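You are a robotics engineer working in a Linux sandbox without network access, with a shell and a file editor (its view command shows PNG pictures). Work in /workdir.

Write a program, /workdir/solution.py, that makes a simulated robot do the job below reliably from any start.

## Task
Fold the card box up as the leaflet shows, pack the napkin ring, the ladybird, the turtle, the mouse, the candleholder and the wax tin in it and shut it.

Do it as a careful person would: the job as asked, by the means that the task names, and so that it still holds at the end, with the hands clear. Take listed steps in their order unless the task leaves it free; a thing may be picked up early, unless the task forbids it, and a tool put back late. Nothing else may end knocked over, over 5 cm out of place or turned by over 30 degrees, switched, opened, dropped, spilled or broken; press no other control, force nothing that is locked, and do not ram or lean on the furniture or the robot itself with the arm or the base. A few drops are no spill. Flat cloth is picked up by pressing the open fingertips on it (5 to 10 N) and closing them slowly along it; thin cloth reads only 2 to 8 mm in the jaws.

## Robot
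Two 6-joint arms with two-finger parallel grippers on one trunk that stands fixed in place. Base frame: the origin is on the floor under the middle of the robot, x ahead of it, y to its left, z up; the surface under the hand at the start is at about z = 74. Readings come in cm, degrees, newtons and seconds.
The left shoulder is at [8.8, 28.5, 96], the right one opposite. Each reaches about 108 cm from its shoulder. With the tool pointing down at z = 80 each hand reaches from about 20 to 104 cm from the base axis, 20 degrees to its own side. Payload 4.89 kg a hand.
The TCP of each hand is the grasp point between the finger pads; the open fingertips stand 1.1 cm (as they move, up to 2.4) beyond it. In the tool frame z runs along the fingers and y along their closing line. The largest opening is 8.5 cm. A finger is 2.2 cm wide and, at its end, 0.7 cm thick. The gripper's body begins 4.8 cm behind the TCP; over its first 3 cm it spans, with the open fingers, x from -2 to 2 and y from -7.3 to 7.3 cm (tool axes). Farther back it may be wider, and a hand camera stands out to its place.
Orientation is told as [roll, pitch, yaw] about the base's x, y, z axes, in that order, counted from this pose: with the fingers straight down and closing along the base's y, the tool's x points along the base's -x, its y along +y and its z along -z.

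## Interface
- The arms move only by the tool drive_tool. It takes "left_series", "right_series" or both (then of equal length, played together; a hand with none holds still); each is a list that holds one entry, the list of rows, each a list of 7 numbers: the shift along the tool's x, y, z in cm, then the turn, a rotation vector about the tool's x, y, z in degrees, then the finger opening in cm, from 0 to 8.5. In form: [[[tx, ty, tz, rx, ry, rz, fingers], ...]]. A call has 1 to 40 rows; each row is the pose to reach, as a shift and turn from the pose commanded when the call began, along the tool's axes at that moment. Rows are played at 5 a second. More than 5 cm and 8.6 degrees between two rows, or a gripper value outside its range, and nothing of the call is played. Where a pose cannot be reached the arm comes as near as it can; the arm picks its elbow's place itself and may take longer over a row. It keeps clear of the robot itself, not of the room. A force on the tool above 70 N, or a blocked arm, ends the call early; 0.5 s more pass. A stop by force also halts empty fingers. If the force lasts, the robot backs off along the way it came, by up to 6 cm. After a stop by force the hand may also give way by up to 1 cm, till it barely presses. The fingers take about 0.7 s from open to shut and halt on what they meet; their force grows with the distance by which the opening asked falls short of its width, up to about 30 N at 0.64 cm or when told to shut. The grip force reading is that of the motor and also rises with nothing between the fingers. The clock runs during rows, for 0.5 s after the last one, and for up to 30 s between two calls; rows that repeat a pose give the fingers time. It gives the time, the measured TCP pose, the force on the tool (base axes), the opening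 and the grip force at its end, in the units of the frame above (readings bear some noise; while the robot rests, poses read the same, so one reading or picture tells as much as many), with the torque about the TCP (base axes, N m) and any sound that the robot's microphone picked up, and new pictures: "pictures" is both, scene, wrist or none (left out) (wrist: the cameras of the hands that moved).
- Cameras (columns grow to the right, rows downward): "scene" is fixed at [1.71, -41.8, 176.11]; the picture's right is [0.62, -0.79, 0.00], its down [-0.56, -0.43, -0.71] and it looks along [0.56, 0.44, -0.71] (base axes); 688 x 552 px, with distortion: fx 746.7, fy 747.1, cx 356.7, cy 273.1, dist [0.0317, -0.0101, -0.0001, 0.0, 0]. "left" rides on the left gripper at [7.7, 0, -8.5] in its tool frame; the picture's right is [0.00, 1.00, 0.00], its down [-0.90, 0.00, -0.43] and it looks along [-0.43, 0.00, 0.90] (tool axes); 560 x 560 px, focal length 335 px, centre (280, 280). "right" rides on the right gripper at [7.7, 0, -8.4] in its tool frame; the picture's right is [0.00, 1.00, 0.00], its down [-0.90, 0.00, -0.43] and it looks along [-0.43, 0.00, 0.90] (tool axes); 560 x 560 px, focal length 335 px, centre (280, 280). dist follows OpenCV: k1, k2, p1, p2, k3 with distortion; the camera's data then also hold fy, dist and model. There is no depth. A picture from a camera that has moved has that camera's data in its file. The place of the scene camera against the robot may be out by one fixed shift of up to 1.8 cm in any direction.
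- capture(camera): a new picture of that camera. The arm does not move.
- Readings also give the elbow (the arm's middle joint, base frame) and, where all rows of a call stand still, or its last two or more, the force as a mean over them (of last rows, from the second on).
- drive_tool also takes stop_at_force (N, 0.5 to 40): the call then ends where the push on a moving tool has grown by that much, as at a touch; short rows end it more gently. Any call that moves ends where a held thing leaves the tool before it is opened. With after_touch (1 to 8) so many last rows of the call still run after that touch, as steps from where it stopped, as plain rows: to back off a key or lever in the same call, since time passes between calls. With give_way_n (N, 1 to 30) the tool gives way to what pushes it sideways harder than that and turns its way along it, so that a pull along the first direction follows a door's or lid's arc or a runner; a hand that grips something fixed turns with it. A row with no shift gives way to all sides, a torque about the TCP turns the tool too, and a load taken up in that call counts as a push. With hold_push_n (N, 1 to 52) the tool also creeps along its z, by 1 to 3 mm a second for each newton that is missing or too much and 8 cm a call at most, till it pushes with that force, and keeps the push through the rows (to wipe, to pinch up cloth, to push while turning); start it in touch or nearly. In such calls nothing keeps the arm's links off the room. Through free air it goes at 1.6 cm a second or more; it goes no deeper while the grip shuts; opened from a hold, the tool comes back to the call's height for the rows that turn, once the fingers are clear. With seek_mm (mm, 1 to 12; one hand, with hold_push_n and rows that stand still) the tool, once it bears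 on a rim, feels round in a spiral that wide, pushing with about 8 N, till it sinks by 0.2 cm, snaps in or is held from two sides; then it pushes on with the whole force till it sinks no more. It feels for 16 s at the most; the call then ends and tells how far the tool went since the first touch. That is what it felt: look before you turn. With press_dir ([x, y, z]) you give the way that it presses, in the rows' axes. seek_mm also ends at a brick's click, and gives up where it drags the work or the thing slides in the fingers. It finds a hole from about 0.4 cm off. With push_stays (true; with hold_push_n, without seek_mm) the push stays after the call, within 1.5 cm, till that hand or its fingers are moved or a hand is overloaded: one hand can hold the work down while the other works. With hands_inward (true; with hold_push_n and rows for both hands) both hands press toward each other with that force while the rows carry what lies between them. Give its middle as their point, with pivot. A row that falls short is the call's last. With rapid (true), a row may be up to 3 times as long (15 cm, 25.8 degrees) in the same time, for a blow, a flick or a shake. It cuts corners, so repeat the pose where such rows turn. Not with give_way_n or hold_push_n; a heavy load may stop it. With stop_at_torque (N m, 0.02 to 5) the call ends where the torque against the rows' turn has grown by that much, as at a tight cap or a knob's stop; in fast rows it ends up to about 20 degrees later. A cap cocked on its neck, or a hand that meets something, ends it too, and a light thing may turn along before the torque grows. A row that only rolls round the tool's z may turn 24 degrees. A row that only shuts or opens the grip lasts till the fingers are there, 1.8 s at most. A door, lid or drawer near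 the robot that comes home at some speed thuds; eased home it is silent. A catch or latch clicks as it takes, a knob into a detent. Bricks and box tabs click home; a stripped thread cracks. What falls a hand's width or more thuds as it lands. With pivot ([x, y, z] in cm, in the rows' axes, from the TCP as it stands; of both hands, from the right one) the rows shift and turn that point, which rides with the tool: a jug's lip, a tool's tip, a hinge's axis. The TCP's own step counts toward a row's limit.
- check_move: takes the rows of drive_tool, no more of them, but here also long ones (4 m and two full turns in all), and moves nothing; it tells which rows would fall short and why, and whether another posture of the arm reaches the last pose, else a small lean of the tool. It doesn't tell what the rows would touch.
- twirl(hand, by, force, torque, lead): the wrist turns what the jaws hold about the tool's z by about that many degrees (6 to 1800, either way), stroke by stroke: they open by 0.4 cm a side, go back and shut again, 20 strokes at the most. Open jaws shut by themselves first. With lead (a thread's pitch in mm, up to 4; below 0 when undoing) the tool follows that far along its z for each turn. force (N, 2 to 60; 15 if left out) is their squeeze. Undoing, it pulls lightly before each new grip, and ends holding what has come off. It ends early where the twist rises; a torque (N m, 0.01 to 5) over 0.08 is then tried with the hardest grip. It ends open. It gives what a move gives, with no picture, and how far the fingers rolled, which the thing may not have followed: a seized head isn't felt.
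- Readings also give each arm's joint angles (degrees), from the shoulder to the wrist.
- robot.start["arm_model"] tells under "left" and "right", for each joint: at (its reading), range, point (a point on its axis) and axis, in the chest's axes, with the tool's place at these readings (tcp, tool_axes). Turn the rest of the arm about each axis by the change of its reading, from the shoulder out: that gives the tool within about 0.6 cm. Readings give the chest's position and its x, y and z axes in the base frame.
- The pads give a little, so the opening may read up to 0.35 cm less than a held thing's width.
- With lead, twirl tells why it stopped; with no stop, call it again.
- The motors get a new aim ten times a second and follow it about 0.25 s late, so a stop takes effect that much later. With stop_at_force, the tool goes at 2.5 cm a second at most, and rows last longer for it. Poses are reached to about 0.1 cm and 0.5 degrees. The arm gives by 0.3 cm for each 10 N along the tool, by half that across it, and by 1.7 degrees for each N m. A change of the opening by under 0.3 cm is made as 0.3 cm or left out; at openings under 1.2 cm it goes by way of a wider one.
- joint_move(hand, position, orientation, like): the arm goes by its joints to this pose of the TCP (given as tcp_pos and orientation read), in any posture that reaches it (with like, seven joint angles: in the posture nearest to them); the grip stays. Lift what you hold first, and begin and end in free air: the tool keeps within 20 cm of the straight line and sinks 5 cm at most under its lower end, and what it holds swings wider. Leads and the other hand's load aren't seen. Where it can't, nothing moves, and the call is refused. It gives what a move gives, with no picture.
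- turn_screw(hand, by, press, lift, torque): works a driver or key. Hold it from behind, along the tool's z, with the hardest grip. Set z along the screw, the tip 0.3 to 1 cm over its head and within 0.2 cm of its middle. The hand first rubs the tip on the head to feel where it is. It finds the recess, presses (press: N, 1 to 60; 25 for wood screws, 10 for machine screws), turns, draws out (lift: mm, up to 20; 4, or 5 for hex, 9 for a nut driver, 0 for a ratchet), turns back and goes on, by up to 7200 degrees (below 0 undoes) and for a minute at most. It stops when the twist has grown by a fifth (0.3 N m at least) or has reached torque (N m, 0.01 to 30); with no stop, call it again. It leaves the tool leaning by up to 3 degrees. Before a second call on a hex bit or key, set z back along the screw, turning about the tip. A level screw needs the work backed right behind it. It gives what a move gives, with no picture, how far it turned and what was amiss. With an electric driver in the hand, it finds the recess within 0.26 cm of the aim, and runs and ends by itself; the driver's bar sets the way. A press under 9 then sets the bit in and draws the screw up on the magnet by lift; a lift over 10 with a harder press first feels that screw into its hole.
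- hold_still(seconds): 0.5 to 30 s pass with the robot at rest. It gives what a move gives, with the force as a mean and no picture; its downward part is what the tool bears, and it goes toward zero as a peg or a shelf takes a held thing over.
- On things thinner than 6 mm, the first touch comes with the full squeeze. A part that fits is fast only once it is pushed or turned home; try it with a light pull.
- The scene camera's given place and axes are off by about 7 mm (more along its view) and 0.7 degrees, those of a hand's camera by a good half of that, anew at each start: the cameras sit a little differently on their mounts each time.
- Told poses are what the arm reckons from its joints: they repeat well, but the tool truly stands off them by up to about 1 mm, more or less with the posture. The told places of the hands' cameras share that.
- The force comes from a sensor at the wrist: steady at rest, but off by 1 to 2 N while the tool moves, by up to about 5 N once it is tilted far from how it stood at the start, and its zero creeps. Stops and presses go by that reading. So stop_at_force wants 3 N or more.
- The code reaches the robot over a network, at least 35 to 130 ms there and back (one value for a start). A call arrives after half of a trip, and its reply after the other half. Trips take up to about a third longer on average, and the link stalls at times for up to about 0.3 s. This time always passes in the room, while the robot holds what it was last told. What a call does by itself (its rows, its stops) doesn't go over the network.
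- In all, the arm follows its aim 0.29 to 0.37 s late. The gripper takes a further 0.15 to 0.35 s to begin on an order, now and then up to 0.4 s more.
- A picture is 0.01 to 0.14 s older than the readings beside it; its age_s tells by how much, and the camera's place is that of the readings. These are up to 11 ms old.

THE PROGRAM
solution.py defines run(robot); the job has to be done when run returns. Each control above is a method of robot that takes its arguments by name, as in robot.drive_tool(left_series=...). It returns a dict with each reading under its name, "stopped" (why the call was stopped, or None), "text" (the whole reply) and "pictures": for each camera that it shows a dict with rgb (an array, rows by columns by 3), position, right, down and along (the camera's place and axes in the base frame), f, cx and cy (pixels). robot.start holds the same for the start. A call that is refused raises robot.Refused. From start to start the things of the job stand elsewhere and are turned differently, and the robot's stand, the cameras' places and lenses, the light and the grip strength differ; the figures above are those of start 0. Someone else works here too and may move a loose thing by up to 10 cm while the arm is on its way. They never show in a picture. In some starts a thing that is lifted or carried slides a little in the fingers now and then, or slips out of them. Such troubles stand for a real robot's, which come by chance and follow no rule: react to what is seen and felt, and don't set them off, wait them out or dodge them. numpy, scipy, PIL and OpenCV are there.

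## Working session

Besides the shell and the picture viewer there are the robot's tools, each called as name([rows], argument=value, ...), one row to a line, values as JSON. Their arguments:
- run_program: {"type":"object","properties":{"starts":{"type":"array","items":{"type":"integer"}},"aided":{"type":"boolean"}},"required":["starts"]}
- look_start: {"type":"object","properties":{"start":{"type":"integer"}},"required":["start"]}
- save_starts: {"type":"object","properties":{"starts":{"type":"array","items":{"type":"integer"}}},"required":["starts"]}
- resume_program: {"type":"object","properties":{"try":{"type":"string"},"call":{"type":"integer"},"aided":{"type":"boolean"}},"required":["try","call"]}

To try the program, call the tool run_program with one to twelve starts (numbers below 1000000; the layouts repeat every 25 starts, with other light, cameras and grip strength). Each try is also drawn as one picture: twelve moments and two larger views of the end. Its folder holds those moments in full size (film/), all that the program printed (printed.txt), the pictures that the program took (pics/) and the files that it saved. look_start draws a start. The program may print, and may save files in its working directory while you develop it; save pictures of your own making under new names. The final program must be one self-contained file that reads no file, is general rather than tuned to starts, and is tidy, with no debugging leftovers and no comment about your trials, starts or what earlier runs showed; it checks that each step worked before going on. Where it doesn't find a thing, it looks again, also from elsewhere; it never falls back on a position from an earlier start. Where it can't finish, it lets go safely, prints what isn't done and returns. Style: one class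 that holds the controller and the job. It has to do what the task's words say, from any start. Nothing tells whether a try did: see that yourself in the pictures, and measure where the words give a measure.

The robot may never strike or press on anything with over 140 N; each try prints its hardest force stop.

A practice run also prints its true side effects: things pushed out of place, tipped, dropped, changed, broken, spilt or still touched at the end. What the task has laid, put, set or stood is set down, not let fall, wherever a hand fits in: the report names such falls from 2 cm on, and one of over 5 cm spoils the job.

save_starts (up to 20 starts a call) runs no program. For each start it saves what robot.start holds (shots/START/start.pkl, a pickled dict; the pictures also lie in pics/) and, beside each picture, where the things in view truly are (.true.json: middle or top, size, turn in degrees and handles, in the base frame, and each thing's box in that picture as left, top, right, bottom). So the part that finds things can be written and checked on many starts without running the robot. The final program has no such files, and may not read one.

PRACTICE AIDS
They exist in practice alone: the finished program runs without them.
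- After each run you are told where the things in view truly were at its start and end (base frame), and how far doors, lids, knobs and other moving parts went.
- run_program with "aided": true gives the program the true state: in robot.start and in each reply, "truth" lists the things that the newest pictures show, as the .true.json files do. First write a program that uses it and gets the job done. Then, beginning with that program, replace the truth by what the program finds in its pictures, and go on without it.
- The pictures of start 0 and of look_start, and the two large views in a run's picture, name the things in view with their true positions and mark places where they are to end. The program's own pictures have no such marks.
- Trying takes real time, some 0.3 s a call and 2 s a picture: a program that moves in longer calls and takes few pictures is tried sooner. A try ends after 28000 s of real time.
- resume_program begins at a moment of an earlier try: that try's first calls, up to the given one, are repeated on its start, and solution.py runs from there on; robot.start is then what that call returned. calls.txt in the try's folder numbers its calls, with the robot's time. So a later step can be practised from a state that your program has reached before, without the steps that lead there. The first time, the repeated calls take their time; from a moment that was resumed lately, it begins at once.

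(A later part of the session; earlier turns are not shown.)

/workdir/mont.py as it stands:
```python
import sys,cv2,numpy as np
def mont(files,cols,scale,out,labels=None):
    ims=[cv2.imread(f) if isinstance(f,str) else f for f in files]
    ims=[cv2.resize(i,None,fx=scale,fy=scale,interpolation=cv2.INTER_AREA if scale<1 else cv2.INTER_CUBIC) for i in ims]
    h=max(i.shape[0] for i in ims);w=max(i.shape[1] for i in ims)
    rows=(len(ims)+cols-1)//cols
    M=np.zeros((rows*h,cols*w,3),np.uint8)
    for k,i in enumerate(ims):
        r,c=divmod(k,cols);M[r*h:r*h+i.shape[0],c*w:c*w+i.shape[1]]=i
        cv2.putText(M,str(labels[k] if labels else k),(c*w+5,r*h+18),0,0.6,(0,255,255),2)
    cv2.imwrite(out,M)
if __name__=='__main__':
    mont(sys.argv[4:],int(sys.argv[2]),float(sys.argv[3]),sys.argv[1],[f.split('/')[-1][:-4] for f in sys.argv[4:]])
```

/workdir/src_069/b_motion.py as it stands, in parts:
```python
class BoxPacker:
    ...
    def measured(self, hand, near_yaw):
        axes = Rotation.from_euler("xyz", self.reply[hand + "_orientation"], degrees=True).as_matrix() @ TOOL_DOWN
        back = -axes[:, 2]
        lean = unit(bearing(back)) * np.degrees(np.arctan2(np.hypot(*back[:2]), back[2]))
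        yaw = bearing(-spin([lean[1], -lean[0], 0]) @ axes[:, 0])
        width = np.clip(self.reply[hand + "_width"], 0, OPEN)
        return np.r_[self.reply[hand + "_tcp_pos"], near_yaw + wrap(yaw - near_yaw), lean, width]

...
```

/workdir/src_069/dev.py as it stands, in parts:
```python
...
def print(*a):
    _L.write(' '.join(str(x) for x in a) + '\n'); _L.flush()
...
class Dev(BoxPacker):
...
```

```bash
cd /workdir && cut -c1-240 runs/081_start90/log.txt | sed -n 1,70p; cat ff.py
```

```text
#0 t0 find the blank
   #8 t6 fit [79.8  25.05 12.67]  z73.66 err [-0.06 -0.24 -0.33] | 
   #22 t35 fit [79.9  25.46 12.59]  z73.93 err [ 0.13  0.13 -0.41] | 
   #27 t47 fit [79.9  25.46 12.58]  z73.97 err [ 0.13  0.13 -0.42] | 
#27 t47 stand the near side up
   #35 t54 fit [79.92 25.47 12.58]   err [ 0.15  0.14 -0.42] | 
   #35 t54 survey [79.92 25.47 12.58] edge 58.5 c(86,-19) l(91,-7) n(66,-11) t(96,5) w(71,-1) m(82,-4)
   #39 t68 find turtle 0.91 [96.   5.2 63. ] err [0.2 0.3] -3 z74.9 tilt 0
   #42 t76 picked turtle right any [  95.66    4.54   76.72 -117.    -16.34  -32.08    0.  ] w 3.28
   #45 t88 release [ -4.2  -36.86  -0.04] [-117.16  -16.54  -31.86] w 3.28 F [-1.4, 0.7, -0.7]
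   #55 t100 fit [79.91 25.47 12.59]   err [ 0.15  0.14 -0.41] | 
   #55 t100 survey [79.91 25.47 12.59] edge 58.5 c(86,-19) l(91,-7) n(66,-11) t(84,-12) w(71,-1) m(82,-4)
   #55 t100 drag [79.91 25.47 12.59] [75.   25.71  6.87] [71.07 25.9   2.29] 10
   #78 t141 fit [71.69 25.67  3.22]   err [0.09 0.16 0.22] | 
   #78 t141 survey [71.69 25.67  3.22] edge 58.5 c(86,-19) l(91,-7) n(66,-11) t(84,-12) w(71,-1) m(82,-3)
   #84 t158 fit [71.68 25.62  3.21]   err [0.08 0.12 0.21] | 
   #101 t198 fit [71.86 25.58  2.73] NS=92 NFE=-32 NBE=-40  err [ 0.16  0.07 -0.27] | LFE=-39 LS=92
#101 t198 stand the far side up
   #107 t209 fit [71.76 25.6   2.63]   err [ 0.07  0.09 -0.37] | 
Trying to stand the far side up: the flap slipped off the fingers.
   #127 t238 fit [71.71 25.65  3.03]   err [0.12 0.14 0.03] | LBE=-39
   #127 t238 survey [71.71 25.65  3.03] edge 58.5 c(86,-19) l(91,-8) n(66,-11) t(84,-12) w(71,-1) m(82,-4)
   #133 t255 fit [71.71 25.61  3.04]   err [0.11 0.1  0.04] | 
   #150 t294 fit [71.6  25.55  3.49] FS=90 FFE=-31 FBE=-31  err [ 0.1   0.05 -0.51] | RFE=-31 RS=89
#150 t294 fold the back ears in
   #156 t304 fit [71.56 25.6   3.52] NBE=-40 FBE=-32  err [ 0.07  0.09 -0.48] | 
   #162 t324 fit [71.75 25.48  2.71] NBE=90  err [ 0.15  0.07 -0.29] | LBE=91 LS=87
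   #168 t343 fit [71.76 25.47  2.72] NBE=90  err [ 0.16  0.06 -0.28] | LBE=92
   #174 t362 fit [71.59 25.4   3.4 ] FBE=89  err [ 0.09 -0.    0.4 ] | RBE=93 RS=83
   #180 t382 fit [71.63 25.43  3.35] FBE=89  err [0.13 0.02 0.35] | RBE=94 RS=84
#180 t382 fold the front ears in
   #187 t397 fit [71.6  25.52  3.35] NFE=-38 FFE=-30  err [0.1  0.11 0.35] | 
   #193 t414 fit [71.6  25.57  3.37] NFE=83  err [0.11 0.16 0.37] | LFE=88 LS=88
   TEXT 195 right hand out of reach, approached as far as the arm can: row 1 (row 1: joint 3 at its end (1 is at the shoulder); short by 0.3 cm and 0.0 degrees)
      #195 t418 the right hand fell short r[13.2  -7.95  1.02] F[ 2.8 -0.7  0.1] g0.00  
Trying to fold the front ears in: the right hand fell short.
   #209 t437 fit [71.58 25.61  3.37]   err [0.19 0.2  0.37] | RS=82
   #209 t437 survey [71.58 25.61  3.37] edge 58.5 c(86,-19) l(91,-7) n(66,-11) t(84,-12) w(71,-1) m(82,-4)
   #216 t455 fit [71.59 25.6   3.38] NFE=83 FFE=-25  err [0.2  0.19 0.38] | 
   #222 t472 fit [71.57 25.65  3.34] NFE=84  err [0.17 0.14 0.34] | LFE=91 LS=88
   TEXT 224 right hand out of reach, approached as far as the arm can: row 1 (row 1: joint 3 at its end (1 is at the shoulder); short by 0.4 cm and 0.0 degrees)
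      #224 t476 the right hand fell short r[13.24 -8.13  1.02] F[ 3.  -0.5 -0.4] g0.00  RFE=-25
Trying to fold the front ears in: the right hand fell short.
   #238 t495 fit [71.51 25.69  3.33]   err [0.12 0.18 0.33] | RS=81
   #238 t495 survey [71.51 25.69  3.33] edge 58.5 c(86,-19) l(91,-7) n(66,-11) t(84,-12) w(71,-1) m(82,-4)
   #245 t513 fit [71.5  25.67  3.3 ] NFE=84 FFE=-24  err [0.11 0.16 0.3 ] | 
   #251 t530 fit [71.53 25.75  3.29] NFE=88  err [0.13 0.14 0.29] | LFE=92
   TEXT 253 right hand out of reach, approached as far as the arm can: row 1 (row 1: joint 3 at its end (1 is at the shoulder); short by 0.5 cm and 0.0 degrees)
      #253 t534 the right hand fell short r[13.15 -8.18  0.98] F[ 2.8 -1.7 -0.6] g0.00  RFE=-24
Trying to fold the front ears in: the right hand fell short.
   #267 t553 fit [71.58 25.84  3.32]   err [0.19 0.13 0.32] | RS=79
   #267 t553 survey [71.58 25.84  3.32] edge 58.5 c(86,-19) l(91,-8) n(66,-11) t(84,-12) w(71,-1) m(82,-4)
   #274 t572 fit [71.54 25.81  3.3 ] NFE=87 FFE=-24  err [0.15 0.1  0.3 ] | 
   #280 t589 fit [71.57 25.85  3.26] NFE=88  err [0.18 0.14 0.26] | 
   TEXT 281 right hand out of reach, approached as far as the arm can: row 10 (row 10: joint 3 at its end (1 is at the shoulder); short by 0.6 cm and 1.0 degrees)
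   #281 t592 DESYNC short right [-0.08 -0.2   0.61  0.07 -0.63 -0.37  0.  ]
   #286 t606 fit [71.59 25.87  3.28] FFE=84  err [0.2  0.16 0.28] | RFE=89 RS=85
#286 t606 roll the front wall over
   STOP 288 stopped in row 4 (left hand): the held thing left the tool; the commanded pose is now the measured one
   #294 t620 fit [71.51 25.87  3.23]   err [0.11 0.07 0.23] | 
   #306 t642 fit [71.49 26.16  3.24]   err [0.1  0.05 0.24] | 
   STOP 317 stopped in row 2 (right hand): the held thing left the tool; the commanded pose is now the measured one
   TEXT 323 heard: click, click
   #329 t686 fit [71.52 26.03  3.3 ]   err [0.12 0.02 0.3 ] | FW=90 IW=98 LS=90 RS=90 WT=81
#329 t686 stand the near wing up
   STOP 330 stopped in row 4 (left hand): the held thing left the tool; the commanded pose is now the measured one
   #338 t696 fit [71.44 26.06  3.35]   err [0.14 0.05 0.35] | LFE=90
   #338 t696 survey [71.44 26.06  3.35] edge 58.5 c(86,-19) l(91,-8) n(66,-11) t(84,-12) w(71,-1) m(82,-4)
   #338 t696 tow (drag) [71.44 26.06  3.35] [69.1 14.   0. ] 12
   #353 t726 fit [69.11 14.06  0.  ]   err [0.11 0.06 0.  ] | 
from offline import *
import mont
def overlay(s,v):
    im=v['rgb'][...,::-1].copy(); fr=s.frames(s.box,s.fold)
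    m=s.silhouette(v,fr); c=cv2.findContours(m,cv2.RETR_LIST,cv2.CHAIN_APPROX_NONE)[0]; cv2.drawContours(im,c,-1,(255,0,255),1)
    pairs,cl=s.match_edges(v,fr,4); print('pairs',sum(len(p[1]) for p in pairs),'clash',cl)
    for _,_,px,_ in pairs:
        for p in px: cv2.circle(im,tuple(np.round(p).astype(int).tolist()),2,(0,255,255),-1)
    k=np.zeros_like(im); k[v['table']]=(0,120,0); k[v['card']]=(0,100,200); k[v['silver']]=(200,200,200)
    return [im[:480],k[:480]]
if __name__=='__main__':
    st,vs=pickle.load(open(sys.argv[1],'rb')); s=mk(0); s.__dict__.update(st); print(s.box,{k:round(v) for k,v in s.fold.items()})
    mont.mont(sum([overlay(s,v) for v in vs],[]),4,0.75,'v/a.png')
```

```bash
cd /workdir && cat > solution.py <<'E'
def run(robot):
    s=robot.start
    print(s['text'][:1500])
    r=robot.hold_still(seconds=1)
    print(r['right_tcp_pos'], r['right_force'], r['right_width'])
E
```

```text
(no output)
```

resume_program(try="081_start86017", call=211)

```text
start 86017: the program ran to its end; ended at 454 s after 1 calls; force stops 0; side effects: order box is still touched; order box front is still touched; order box inner is still touched; picture: runs/082_start86017/film.png
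truly, at the start (base frame, cm): card box middle [78.7, 22.1, 74.1], turned 28.0 degrees; napkin ring middle [99.8, -23.6, 75.0], turned 30.0 degrees; card box inside top [78.7, 22.3, 74.3], turned 28.0 degrees; ladybird middle [82.9, -13.4, 74.9], turned 2.0 degrees; turtle middle [89.9, -1.2, 74.9], turned -100.0 degrees; mouse middle [70.2, -10.1, 75.0], turned 176.0 degrees; candleholder middle [96.9, -5.8, 75.0], turned 157.0 degrees; wax tin middle [81.0, -6.9, 74.9], turned -130.0 degrees; card box left lid wing middle [59.2, 36.7, 74.1], turned to 0.0 degrees (shut 90.0, open 0.0); card box left back ear middle [63.4, 26.6, 74.1], turned to 0.0 degrees (shut 90.0, open 0.0); card box lid middle [68.7, 41.3, 74.1], turned to -0.0 degrees (shut 90.0, open 0.0); card box back wall middle [73.6, 32.0, 74.1], turned to -0.0 degrees (shut 90.0, open 0.0); card box left side middle [68.5, 16.8, 74.1], turned to 0.0 degrees (shut 90.0, open 0.0); card box lid flap middle [64.1, 50.3, 74.1], turned to 0.0 degrees (shut 90.0, open 0.0); card box right lid wing middle [77.9, 46.5, 74.1], turned to 0.0 degrees (shut 90.0, open 0.0); card box right back ear middle [83.9, 37.3, 74.1], turned to 0.0 degrees (shut 90.0, open 0.0)
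truly, at the end (base frame, cm): card box middle [74.6, 17.4, 74.1], turned 1.0 degrees; napkin ring middle [99.8, -23.6, 75.0], turned 30.0 degrees; card box inside top [74.6, 17.5, 74.3], turned 1.0 degrees; ladybird middle [82.9, -13.4, 74.9], turned 2.0 degrees; turtle middle [89.9, -1.2, 74.9], turned -100.0 degrees; mouse middle [70.2, -10.1, 75.0], turned 176.0 degrees; candleholder middle [96.9, -5.8, 75.0], turned 157.0 degrees; wax tin middle [90.5, -7.0, 74.9], turned -133.0 degrees; card box wall top middle [74.8, 9.0, 78.9], turned to 97.4 degrees (shut 90.0, open 0.0); card box inner wall middle [74.8, 10.2, 76.7], turned to 61.2 degrees (shut 90.0, open 0.0); card box front wall middle [74.8, 8.7, 76.6], turned to 88.7 degrees (shut 90.0, open 0.0); card box back wall middle [74.4, 28.4, 74.2], turned to 0.3 degrees (shut 90.0, open 0.0); card box left front ear middle [68.6, 8.9, 76.5], turned to 89.5 degrees (shut 90.0, open 0.0); card box right front ear middle [81.0, 9.2, 76.5], turned to 89.5 degrees (shut 90.0, open 0.0); card box right back ear middle [80.9, 25.6, 76.5], turned to 94.0 degrees (shut 90.0, open 0.0); card box left back ear middle [68.0, 25.4, 76.5], turned to 93.5 degrees (shut 90.0, open 0.0)
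truly, parts that move: card box left lid wing turns from 90 (shut) to 0 (open) degrees: 0 at the start, 0 to 0 on the way, 0 at the end; card box left back ear turns from 90 (shut) to 0 (open) degrees: 0 at the start, -73 to 164.3 on the way, 93.5 at the end; card box lid turns from 90 (shut) to 0 (open) degrees: -0 at the start, -0.2 to -0 on the way, -0.2 at the end; card box back wall turns from 90 (shut) to 0 (open) degrees: -0 at the start, -0 to 0.3 on the way, 0.3 at the end; card box left side turns from 90 (shut) to 0 (open) degrees: 0 at the start, 0 to 159.2 on the way, 87.1 at the end; card box lid flap turns from 90 (shut) to 0 (open) degrees: 0 at the start, 0 to 0 on the way, 0 at the end; card box right lid wing turns from 90 (shut) to 0 (open) degrees: 0 at the start, 0 to 0.1 on the way, 0.1 at the end; card box right back ear turns from 90 (shut) to 0 (open) degrees: 0 at the start, -57.8 to 164.7 on the way, 94 at the end
time: 452.4
left_tcp_pos: [74.56, 23.27, 76.93]
left_orientation: [1.0, -20.4, -88.9]
left_force: [0.5, 1.1, 5.8]
left_mean force: [1.68, -2.16, 32.45]
left_torque: [0.04, 0.23, -0.07]
left_width: 1.99
left_grip_force: 0.8
left_joint angles: [-2.6, 43.6, 0.0, 90.5, 134.6, 69.6, -91.3]
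left_elbow: [35.29, 42.59, 126.81]
right_tcp_pos: [74.78, 9.91, 78.74]
right_orientation: [0.9, -0.4, 1.3]
right_force: [-2.4, 0.0, 3.5]
right_mean force: [1.45, 15.81, 14.43]
right_torque: [0.07, 0.01, -0.02]
right_width: 3.48
right_grip_force: 14.9
right_joint angles: [27.9, 62.6, 0.0, 46.5, 109.8, 89.4, 26.6]
right_elbow: [39.01, -23.69, 115.62]
right joints allow a turn about the tool's z of: [140.0, -200.0]
chest position: [-0.03, -0.01, 95.97]
chest axes: [[1.0, -0.0002, 0.0003], [0.0002, 1.0, 0.0], [-0.0003, 0.0, 1.0]]
stopped in row 3 (right hand): the held thing left the tool; the commanded pose is now the measured one
[74.82, 9.91, 78.75] [-1.1, -0.7, 2.3] 3.48
```

resume_program(try="081_start86017", call=212)

```text
start 86017: the program ran to its end; ended at 455 s after 1 calls; force stops 0; side effects: order box is still touched; order box front is still touched; order box inner is still touched; picture: runs/083_start86017/film.png
truly, at the start (base frame, cm): card box middle [78.7, 22.1, 74.1], turned 28.0 degrees; napkin ring middle [99.8, -23.6, 75.0], turned 30.0 degrees; card box inside top [78.7, 22.3, 74.3], turned 28.0 degrees; ladybird middle [82.9, -13.4, 74.9], turned 2.0 degrees; turtle middle [89.9, -1.2, 74.9], turned -100.0 degrees; mouse middle [70.2, -10.1, 75.0], turned 176.0 degrees; candleholder middle [96.9, -5.8, 75.0], turned 157.0 degrees; wax tin middle [81.0, -6.9, 74.9], turned -130.0 degrees; card box left lid wing middle [59.2, 36.7, 74.1], turned to 0.0 degrees (shut 90.0, open 0.0); card box left back ear middle [63.4, 26.6, 74.1], turned to 0.0 degrees (shut 90.0, open 0.0); card box lid middle [68.7, 41.3, 74.1], turned to -0.0 degrees (shut 90.0, open 0.0); card box back wall middle [73.6, 32.0, 74.1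], turned to -0.0 degrees (shut 90.0, open 0.0); card box left side middle [68.5, 16.8, 74.1], turned to 0.0 degrees (shut 90.0, open 0.0); card box lid flap middle [64.1, 50.3, 74.1], turned to 0.0 degrees (shut 90.0, open 0.0); card box right lid wing middle [77.9, 46.5, 74.1], turned to 0.0 degrees (shut 90.0, open 0.0); card box right back ear middle [83.9, 37.3, 74.1], turned to 0.0 degrees (shut 90.0, open 0.0)
truly, at the end (base frame, cm): card box middle [74.6, 17.4, 74.1], turned 1.0 degrees; napkin ring middle [99.8, -23.6, 75.0], turned 30.0 degrees; card box inside top [74.6, 17.5, 74.3], turned 1.0 degrees; ladybird middle [82.9, -13.4, 74.9], turned 2.0 degrees; turtle middle [89.9, -1.2, 74.9], turned -100.0 degrees; mouse middle [70.2, -10.1, 75.0], turned 176.0 degrees; candleholder middle [96.9, -5.8, 75.0], turned 157.0 degrees; wax tin middle [90.5, -7.0, 74.9], turned -133.0 degrees; card box wall top middle [74.8, 8.9, 78.9], turned to 97.5 degrees (shut 90.0, open 0.0); card box inner wall middle [74.8, 10.2, 76.7], turned to 61.2 degrees (shut 90.0, open 0.0); card box front wall middle [74.8, 8.6, 76.6], turned to 88.7 degrees (shut 90.0, open 0.0); card box back wall middle [74.4, 28.4, 74.1], turned to 0.3 degrees (shut 90.0, open 0.0); card box left front ear middle [68.6, 8.9, 76.5], turned to 89.5 degrees (shut 90.0, open 0.0); card box right back ear middle [80.9, 25.6, 76.5], turned to 94.0 degrees (shut 90.0, open 0.0); card box left back ear middle [68.0, 25.4, 76.5], turned to 93.5 degrees (shut 90.0, open 0.0); card box right side middle [83.8, 17.6, 76.6], turned to 90.2 degrees (shut 90.0, open 0.0)
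truly, parts that move: card box left lid wing turns from 90 (shut) to 0 (open) degrees: 0 at the start, 0 to 0 on the way, 0 at the end; card box left back ear turns from 90 (shut) to 0 (open) degrees: 0 at the start, 0 to 93.5 on the way, 93.5 at the end; card box lid turns from 90 (shut) to 0 (open) degrees: -0 at the start, -0 to -0 on the way, -0 at the end; card box back wall turns from 90 (shut) to 0 (open) degrees: -0 at the start, -0 to 0.3 on the way, 0.3 at the end; card box left side turns from 90 (shut) to 0 (open) degrees: 0 at the start, 0 to 0 on the way, 0 at the end; card box lid flap turns from 90 (shut) to 0 (open) degrees: 0 at the start, 0 to 0 on the way, 0 at the end; card box right lid wing turns from 90 (shut) to 0 (open) degrees: 0 at the start, 0 to 0 on the way, 0 at the end; card box right back ear turns from 90 (shut) to 0 (open) degrees: 0 at the start, 0 to 94 on the way, 94 at the end
time: 453.4
left_tcp_pos: [74.51, 23.26, 76.85]
left_orientation: [1.0, -20.5, -88.7]
left_force: [3.4, -1.1, 35.4]
left_torque: [0.06, 0.14, 0.03]
left_width: 2.23
left_grip_force: 4.7
left_joint angles: [-2.6, 43.7, 0.0, 90.5, 134.8, 69.5, -91.1]
left_elbow: [35.39, 42.7, 126.72]
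right_tcp_pos: [74.8, 9.86, 78.81]
right_orientation: [0.9, -0.4, 1.4]
right_force: [0.6, 14.2, 14.5]
right_torque: [0.22, -0.04, -0.1]
right_width: 3.36
right_grip_force: 15.7
right_joint angles: [27.8, 62.7, 0.0, 46.2, 109.6, 89.3, 26.5]
right_elbow: [39.09, -23.7, 115.49]
left joints allow a turn about the tool's z of: [80.0, -260.0]
right joints allow a turn about the tool's z of: [140.0, -200.0]
chest position: [-0.1, 0.0, 96.0]
chest axes: [[1.0, 0.0, 0.0012], [0.0, 1.0, 0.0], [-0.0012, 0.0, 1.0]]
[74.8, 9.84, 78.84] [0.3, 13.7, 14.9] 3.36
```

resume_program(try="081_start86017", call=213)

```text
start 86017: the program ran to its end; ended at 457 s after 1 calls; force stops 0; side effects: order box is still touched; order box front is still touched; order box inner is still touched; picture: runs/084_start86017/film.png
truly, at the start (base frame, cm): card box middle [78.7, 22.1, 74.1], turned 28.0 degrees; napkin ring middle [99.8, -23.6, 75.0], turned 30.0 degrees; card box inside top [78.7, 22.3, 74.3], turned 28.0 degrees; ladybird middle [82.9, -13.4, 74.9], turned 2.0 degrees; turtle middle [89.9, -1.2, 74.9], turned -100.0 degrees; mouse middle [70.2, -10.1, 75.0], turned 176.0 degrees; candleholder middle [96.9, -5.8, 75.0], turned 157.0 degrees; wax tin middle [81.0, -6.9, 74.9], turned -130.0 degrees; card box left lid wing middle [59.2, 36.7, 74.1], turned to 0.0 degrees (shut 90.0, open 0.0); card box left back ear middle [63.4, 26.6, 74.1], turned to 0.0 degrees (shut 90.0, open 0.0); card box lid middle [68.7, 41.3, 74.1], turned to -0.0 degrees (shut 90.0, open 0.0); card box back wall middle [73.6, 32.0, 74.1], turned to -0.0 degrees (shut 90.0, open 0.0); card box left side middle [68.5, 16.8, 74.1], turned to 0.0 degrees (shut 90.0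, open 0.0); card box lid flap middle [64.1, 50.3, 74.1], turned to 0.0 degrees (shut 90.0, open 0.0); card box right lid wing middle [77.9, 46.5, 74.1], turned to 0.0 degrees (shut 90.0, open 0.0); card box right back ear middle [83.9, 37.3, 74.1], turned to 0.0 degrees (shut 90.0, open 0.0)
truly, at the end (base frame, cm): card box middle [74.6, 17.4, 74.1], turned 1.0 degrees; napkin ring middle [99.8, -23.6, 75.0], turned 30.0 degrees; card box inside top [74.6, 17.5, 74.3], turned 1.0 degrees; ladybird middle [82.9, -13.4, 74.9], turned 2.0 degrees; turtle middle [89.9, -1.2, 74.9], turned -100.0 degrees; mouse middle [70.2, -10.1, 75.0], turned 176.0 degrees; candleholder middle [96.9, -5.8, 75.0], turned 157.0 degrees; wax tin middle [90.5, -7.0, 74.9], turned -133.0 degrees; card box wall top middle [74.8, 9.0, 78.9], turned to 97.4 degrees (shut 90.0, open 0.0); card box inner wall middle [74.8, 10.2, 76.7], turned to 61.2 degrees (shut 90.0, open 0.0); card box front wall middle [74.8, 8.7, 76.6], turned to 88.7 degrees (shut 90.0, open 0.0); card box back wall middle [74.4, 28.4, 74.1], turned to 0.3 degrees (shut 90.0, open 0.0); card box left front ear middle [68.6, 8.9, 76.5], turned to 89.5 degrees (shut 90.0, open 0.0); card box right back ear middle [80.9, 25.6, 76.5], turned to 94.0 degrees (shut 90.0, open 0.0); card box left back ear middle [68.0, 25.4, 76.5], turned to 93.5 degrees (shut 90.0, open 0.0); card box right side middle [83.8, 17.6, 76.6], turned to 90.2 degrees (shut 90.0, open 0.0)
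truly, parts that move: card box left lid wing turns from 90 (shut) to 0 (open) degrees: 0 at the start, 0 to 0 on the way, 0 at the end; card box left back ear turns from 90 (shut) to 0 (open) degrees: 0 at the start, 0 to 93.5 on the way, 93.5 at the end; card box lid turns from 90 (shut) to 0 (open) degrees: -0 at the start, -0 to -0 on the way, -0 at the end; card box back wall turns from 90 (shut) to 0 (open) degrees: -0 at the start, -0 to 0.3 on the way, 0.3 at the end; card box left side turns from 90 (shut) to 0 (open) degrees: 0 at the start, 0 to 0 on the way, 0 at the end; card box lid flap turns from 90 (shut) to 0 (open) degrees: 0 at the start, 0 to 0 on the way, 0 at the end; card box right lid wing turns from 90 (shut) to 0 (open) degrees: 0 at the start, 0 to 0 on the way, 0 at the end; card box right back ear turns from 90 (shut) to 0 (open) degrees: 0 at the start, 0 to 94 on the way, 94 at the end
time: 455.5
left_tcp_pos: [74.5, 23.26, 76.85]
left_orientation: [1.1, -20.4, -88.7]
left_force: [2.4, -0.3, 36.0]
left_mean force: [2.3, -0.57, 35.71]
left_torque: [0.06, 0.12, 0.02]
left_width: 2.23
left_grip_force: 5.5
left_joint angles: [-2.7, 43.7, 0.0, 90.6, 134.9, 69.5, -91.1]
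left_elbow: [35.39, 42.69, 126.71]
right_tcp_pos: [74.81, 9.78, 79.05]
right_orientation: [1.1, -0.3, 1.3]
right_force: [-2.0, -2.8, 4.3]
right_mean force: [-1.72, -2.53, 4.0]
right_torque: [0.11, 0.04, -0.05]
right_width: 3.12
right_grip_force: 16.4
right_joint angles: [27.8, 62.4, 0.0, 46.4, 109.5, 89.1, 26.4]
right_elbow: [39.01, -23.79, 115.72]
right joints allow a turn about the tool's z of: [140.0, -200.0]
chest position: [-0.11, -0.03, 96.0]
chest axes: [[1.0, 0.0, 0.001], [0.0, 1.0, 0.0004], [-0.001, -0.0004, 1.0]]
[74.81, 9.78, 79.06] [-1.9, -2.9, 4.3] 3.12
```

```bash
cd /workdir && cat > exp_a.py <<'E'
_d = Dev.drive
def _drive(s, hands, rows, **o):
    goal = rows[-1, hands.index('right')].copy() if 'right' in hands else None
    r = _d(s, hands, rows, **o)
    if goal is not None and s.robot.n > 195: print('        goal-meas', goal[[0,1,2,6]], s.measured('right', 0)[[0,1,2,6]] - goal[[0,1,2,6]], 'gf', s.reply['right_grip_force'], len(rows))
    return r
Dev.drive = _drive
E
TRIES=1 EXP=exp_a.py ./mk dev 3 "stand the near wing" 081_start86017 174
```

```text
1531 solution.py
```

resume_program(try="081_start86017", call=174, aided=true)

```text
start 86017: the program ran to its end; ended at 492 s after 58 calls; force stops 0; side effects: none; picture: runs/085_start86017/film.png
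truly, at the start (base frame, cm): card box middle [78.7, 22.1, 74.1], turned 28.0 degrees; napkin ring middle [99.8, -23.6, 75.0], turned 30.0 degrees; card box inside top [78.7, 22.3, 74.3], turned 28.0 degrees; ladybird middle [82.9, -13.4, 74.9], turned 2.0 degrees; turtle middle [89.9, -1.2, 74.9], turned -100.0 degrees; mouse middle [70.2, -10.1, 75.0], turned 176.0 degrees; candleholder middle [96.9, -5.8, 75.0], turned 157.0 degrees; wax tin middle [81.0, -6.9, 74.9], turned -130.0 degrees; card box left lid wing middle [59.2, 36.7, 74.1], turned to 0.0 degrees (shut 90.0, open 0.0); card box left back ear middle [63.4, 26.6, 74.1], turned to 0.0 degrees (shut 90.0, open 0.0); card box lid middle [68.7, 41.3, 74.1], turned to -0.0 degrees (shut 90.0, open 0.0); card box back wall middle [73.6, 32.0, 74.1], turned to -0.0 degrees (shut 90.0, open 0.0); card box left side middle [68.5, 16.8, 74.1], turned to 0.0 degrees (shut 90.0, open 0.0); card box lid flap middle [64.1, 50.3, 74.1], turned to 0.0 degrees (shut 90.0, open 0.0); card box right lid wing middle [77.9, 46.5, 74.1], turned to 0.0 degrees (shut 90.0, open 0.0); card box right back ear middle [83.9, 37.3, 74.1], turned to 0.0 degrees (shut 90.0, open 0.0)
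truly, at the end (base frame, cm): card box middle [74.6, 17.4, 74.1], turned 1.0 degrees; napkin ring middle [99.8, -23.6, 75.0], turned 30.0 degrees; card box inside top [74.6, 17.6, 74.3], turned 1.0 degrees; ladybird middle [82.9, -13.4, 74.9], turned 2.0 degrees; turtle middle [89.9, -1.2, 74.9], turned -100.0 degrees; mouse middle [70.2, -10.1, 75.0], turned 176.0 degrees; candleholder middle [96.9, -5.8, 75.0], turned 157.0 degrees; wax tin middle [90.5, -7.0, 74.9], turned -135.0 degrees; card box lid flap middle [74.0, 49.1, 74.2], turned to 0.0 degrees (shut 90.0, open 0.0); card box left lid wing middle [63.6, 39.2, 74.2], turned to 0.0 degrees (shut 90.0, open 0.0); tray middle [79.0, -29.5, 75.2], turned -90.0 degrees; card box lid middle [74.2, 39.0, 74.2], turned to -0.0 degrees (shut 90.0, open 0.0); card box right lid wing middle [84.7, 39.6, 74.2], turned to 0.1 degrees (shut 90.0, open 0.0); card box left back ear middle [68.0, 25.5, 76.5], turned to 93.4 degrees (shut 90.0, open 0.0); card box back wall middle [74.4, 28.5, 74.2], turned to 0.0 degrees (shut 90.0, open 0.0); card box right back ear middle [80.9, 25.7, 76.5], turned to 94.0 degrees (shut 90.0, open 0.0)
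truly, parts that move: card box left lid wing turns from 90 (shut) to 0 (open) degrees: 0 at the start, 0 to 0 on the way, 0 at the end; card box left back ear turns from 90 (shut) to 0 (open) degrees: 0 at the start, -73 to 164.3 on the way, 93.4 at the end; card box lid turns from 90 (shut) to 0 (open) degrees: -0 at the start, -0.2 to -0 on the way, -0 at the end; card box back wall turns from 90 (shut) to 0 (open) degrees: -0 at the start, -0 to 0.4 on the way, 0 at the end; card box left side turns from 90 (shut) to 0 (open) degrees: 0 at the start, 0 to 159.2 on the way, 90.3 at the end; card box lid flap turns from 90 (shut) to 0 (open) degrees: 0 at the start, 0 to 0 on the way, 0 at the end; card box right lid wing turns from 90 (shut) to 0 (open) degrees: 0 at the start, 0 to 0.1 on the way, 0.1 at the end; card box right back ear turns from 90 (shut) to 0 (open) degrees: 0 at the start, -57.8 to 164.7 on the way, 94 at the end
```

```bash
cd /workdir && ./L | tail -52 | cut -c1-170
```

```text
      #201 t438  r[ 0.01 -7.29  5.58] F[-0.4 -0.5  4.3] g4.56  FW=91 IW=11 LFE=92 RFE=96 WT=73
        goal-meas [74.82 10.26 81.52  4.4 ] [0.01 0.09 0.15 0.16] gf 0.3 8
      #202 t440  r[ 0.01 -7.01  4.27] F[ 1.3 -0.9  3.7] g4.61  RFE=92 WT=91
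        goal-meas [74.74 10.5  80.24  4.52] [0.07 0.07 0.12 0.09] gf 0.9 5
      #203 t441  r[-0.   -6.83  3.54] F[1.3 1.6 7.1] g4.39  IW=16 LFE=92 RFE=92 WT=98
        goal-meas [74.72 10.57 79.34  4.09] [0.08 0.18 0.32 0.3 ] gf 2.0 4
      #204 t443  r[ 0.02 -6.96  2.75] F[0.6 0.6 7.6] g4.01  IW=34 LFE=91 RFE=91
        goal-meas [74.71 10.51 78.51  3.67] [0.11 0.11 0.43 0.34] gf 3.4 3
      #205 t444  r[ 0.   -7.18  2.27] F[-0.8 -1.2  9.7] g3.60  IW=48
        goal-meas [74.74 10.33 77.98  3.29] [0.08 0.07 0.52 0.31] gf 4.8 2
   STOP 206 stopped in row 2 (right hand): the held thing left the tool; the commanded pose is now the measured one
      #206 t446 stopped in row 2 (right hand): the held thing left the tool; the commanded pose is now the measured one r[-0.02 -7.32  1.46] F[-2.7 -0.8  2.8] g2.93  IW=5
        goal-meas [74.77 10.13 77.59  2.85] [0.03 0.12 0.16 0.08] gf 1.6 2
      #207 t448  l[0.06 4.99 0.63] F[-0.2  2.3 33.9] g2.21 r[-0.01 -7.37  1.43] F[0.8 2.1 2.7] g2.88  
        goal-meas [74.77 10.13 77.59  2.85] [0.03 0.07 0.13 0.03] gf 1.2 6
      #208 t449  r[-0.04 -7.58  1.24] F[1.7 3.6 0.9] g2.45  FW=90 IW=59
        goal-meas [74.81  9.92 77.48  2.4 ] [-0.04  0.08  0.09  0.05] gf 2.3 1
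      #209 t451  r[-0.11 -7.8   1.25] F[ 1.5 13.7  0.8] g2.33  FW=89 IW=63 WT=96
        goal-meas [74.84  9.23 77.39  1.8 ] [-0.13  0.51  0.2   0.53] gf 10.6 3
      #210 t452  r[-0.1  -7.9   1.27] F[-0.6  9.5 -0.7] g2.21  IW=69 WT=92
        goal-meas [74.84  9.23 77.69  1.3 ] [-0.12  0.41 -0.07  0.91] gf 19.5 3
      #211 t454  r[-0.11 -8.16  1.29] F[-1.   2.9 -4.4] g1.73  IW=91 WT=78
        goal-meas [74.84  9.23 77.89  0.  ] [-0.11  0.16 -0.22  1.73] gf 22.3 3
      #212 t456  r[-0.11 -8.43  1.31] F[ 0.  -3.9  0.9] g1.13  FW=90 IW=108 WT=70
        goal-meas [74.84  9.23 77.89  0.8 ] [-0.11 -0.11 -0.19  0.33] gf 6.1 3
      #213 t458  r[-0.11 -8.44  1.3 ] F[-4.4 -3.   8.1] g1.08  
        goal-meas [74.84  9.23 77.19  0.8 ] [-0.1  -0.09  0.5   0.28] gf 6.1 3
      #214 t459  r[ 0.02 -8.4   1.04] F[-1.  -0.4 -0.7] g1.85  
        goal-meas [74.84  9.23 77.39  1.8 ] [ 0.02 -0.05  0.02  0.05] gf 0.1 3
      #215 t460  r[-0.04 -8.4   1.3 ] F[-0.3 -0.3 -0.6] g1.25  
        goal-meas [74.84  9.23 77.69  1.3 ] [-0.04 -0.06  0.   -0.05] gf 0.0 3
      #216 t462  r[-0.01 -8.52  1.34] F[ 2.2 -2.5 -0.4] g0.91  IW=109 WT=71
        goal-meas [74.84  9.23 77.89  0.  ] [-0.01 -0.17 -0.16  0.91] gf 23.2 3
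      #217 t464  r[-0.03 -8.49  1.55] F[-2.1 -2.5 -0.7] g1.01  IW=102 WT=76
        goal-meas [74.84  9.23 77.89  0.9 ] [-0.03 -0.13  0.05  0.11] gf 2.1 3
   TEXT 218 heard: click, click
      #218 t465  r[ 0.09 -8.46  1.01] F[-0.8 -3.2  3.6] g1.03  IW=98 WT=81
        goal-meas [74.84  9.23 77.19  0.9 ] [ 0.08 -0.1   0.21  0.13] gf 2.3 3
      #219 t467  r[ 0.14 -8.5   1.09] F[-0.6 -0.6 -0.5] g3.00  
        goal-meas [74.84  9.23 77.19  3.  ] [ 0.13 -0.14  0.18  0.  ] gf 0.0 4
        goal-meas [74.84  9.23 84.28  3.  ] [-0.11 -0.02  0.02  0.  ] gf 0.0 2
        goal-meas [77.6  14.54 98.08  8.5 ] [-0.11 -0.03  0.03  0.  ] gf 0.1 7
        goal-meas [77.49 14.51 98.11  8.5 ] [ 0.   -0.01  0.01  0.  ] gf 0.2 1
   #223 t472 fit [74.73 17.34  1.12]   err [ 0.12 -0.06  0.12] | LS=90 RS=90
        goal-meas [77.49 14.5  98.12  8.5 ] [0. 0. 0. 0.] gf 0.1 2
        goal-meas [77.49 14.5  98.12  9.32] [ 0.    0.    0.   -0.82] gf 0.1 4
        goal-meas [77.49 14.5  98.12  9.32] [ 0.    0.    0.   -0.82] gf 0.0 2
      #228 t478  l[-0.05  5.09  0.71] F[1.3 0.6 5.2] g1.99  
      #229 t481  l[-0.05  5.12  0.8 ] F[-0.4  0.3  0. ] g2.81  
        goal-meas [ 59.99 -36.    99.09   8.5 ] [ 0.06  0.04 -0.13  0.  ] gf 0.1 19
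The box is packed and shut.
#232 t492 real 116 err [ 0.12 -0.06  0.12] | 
```

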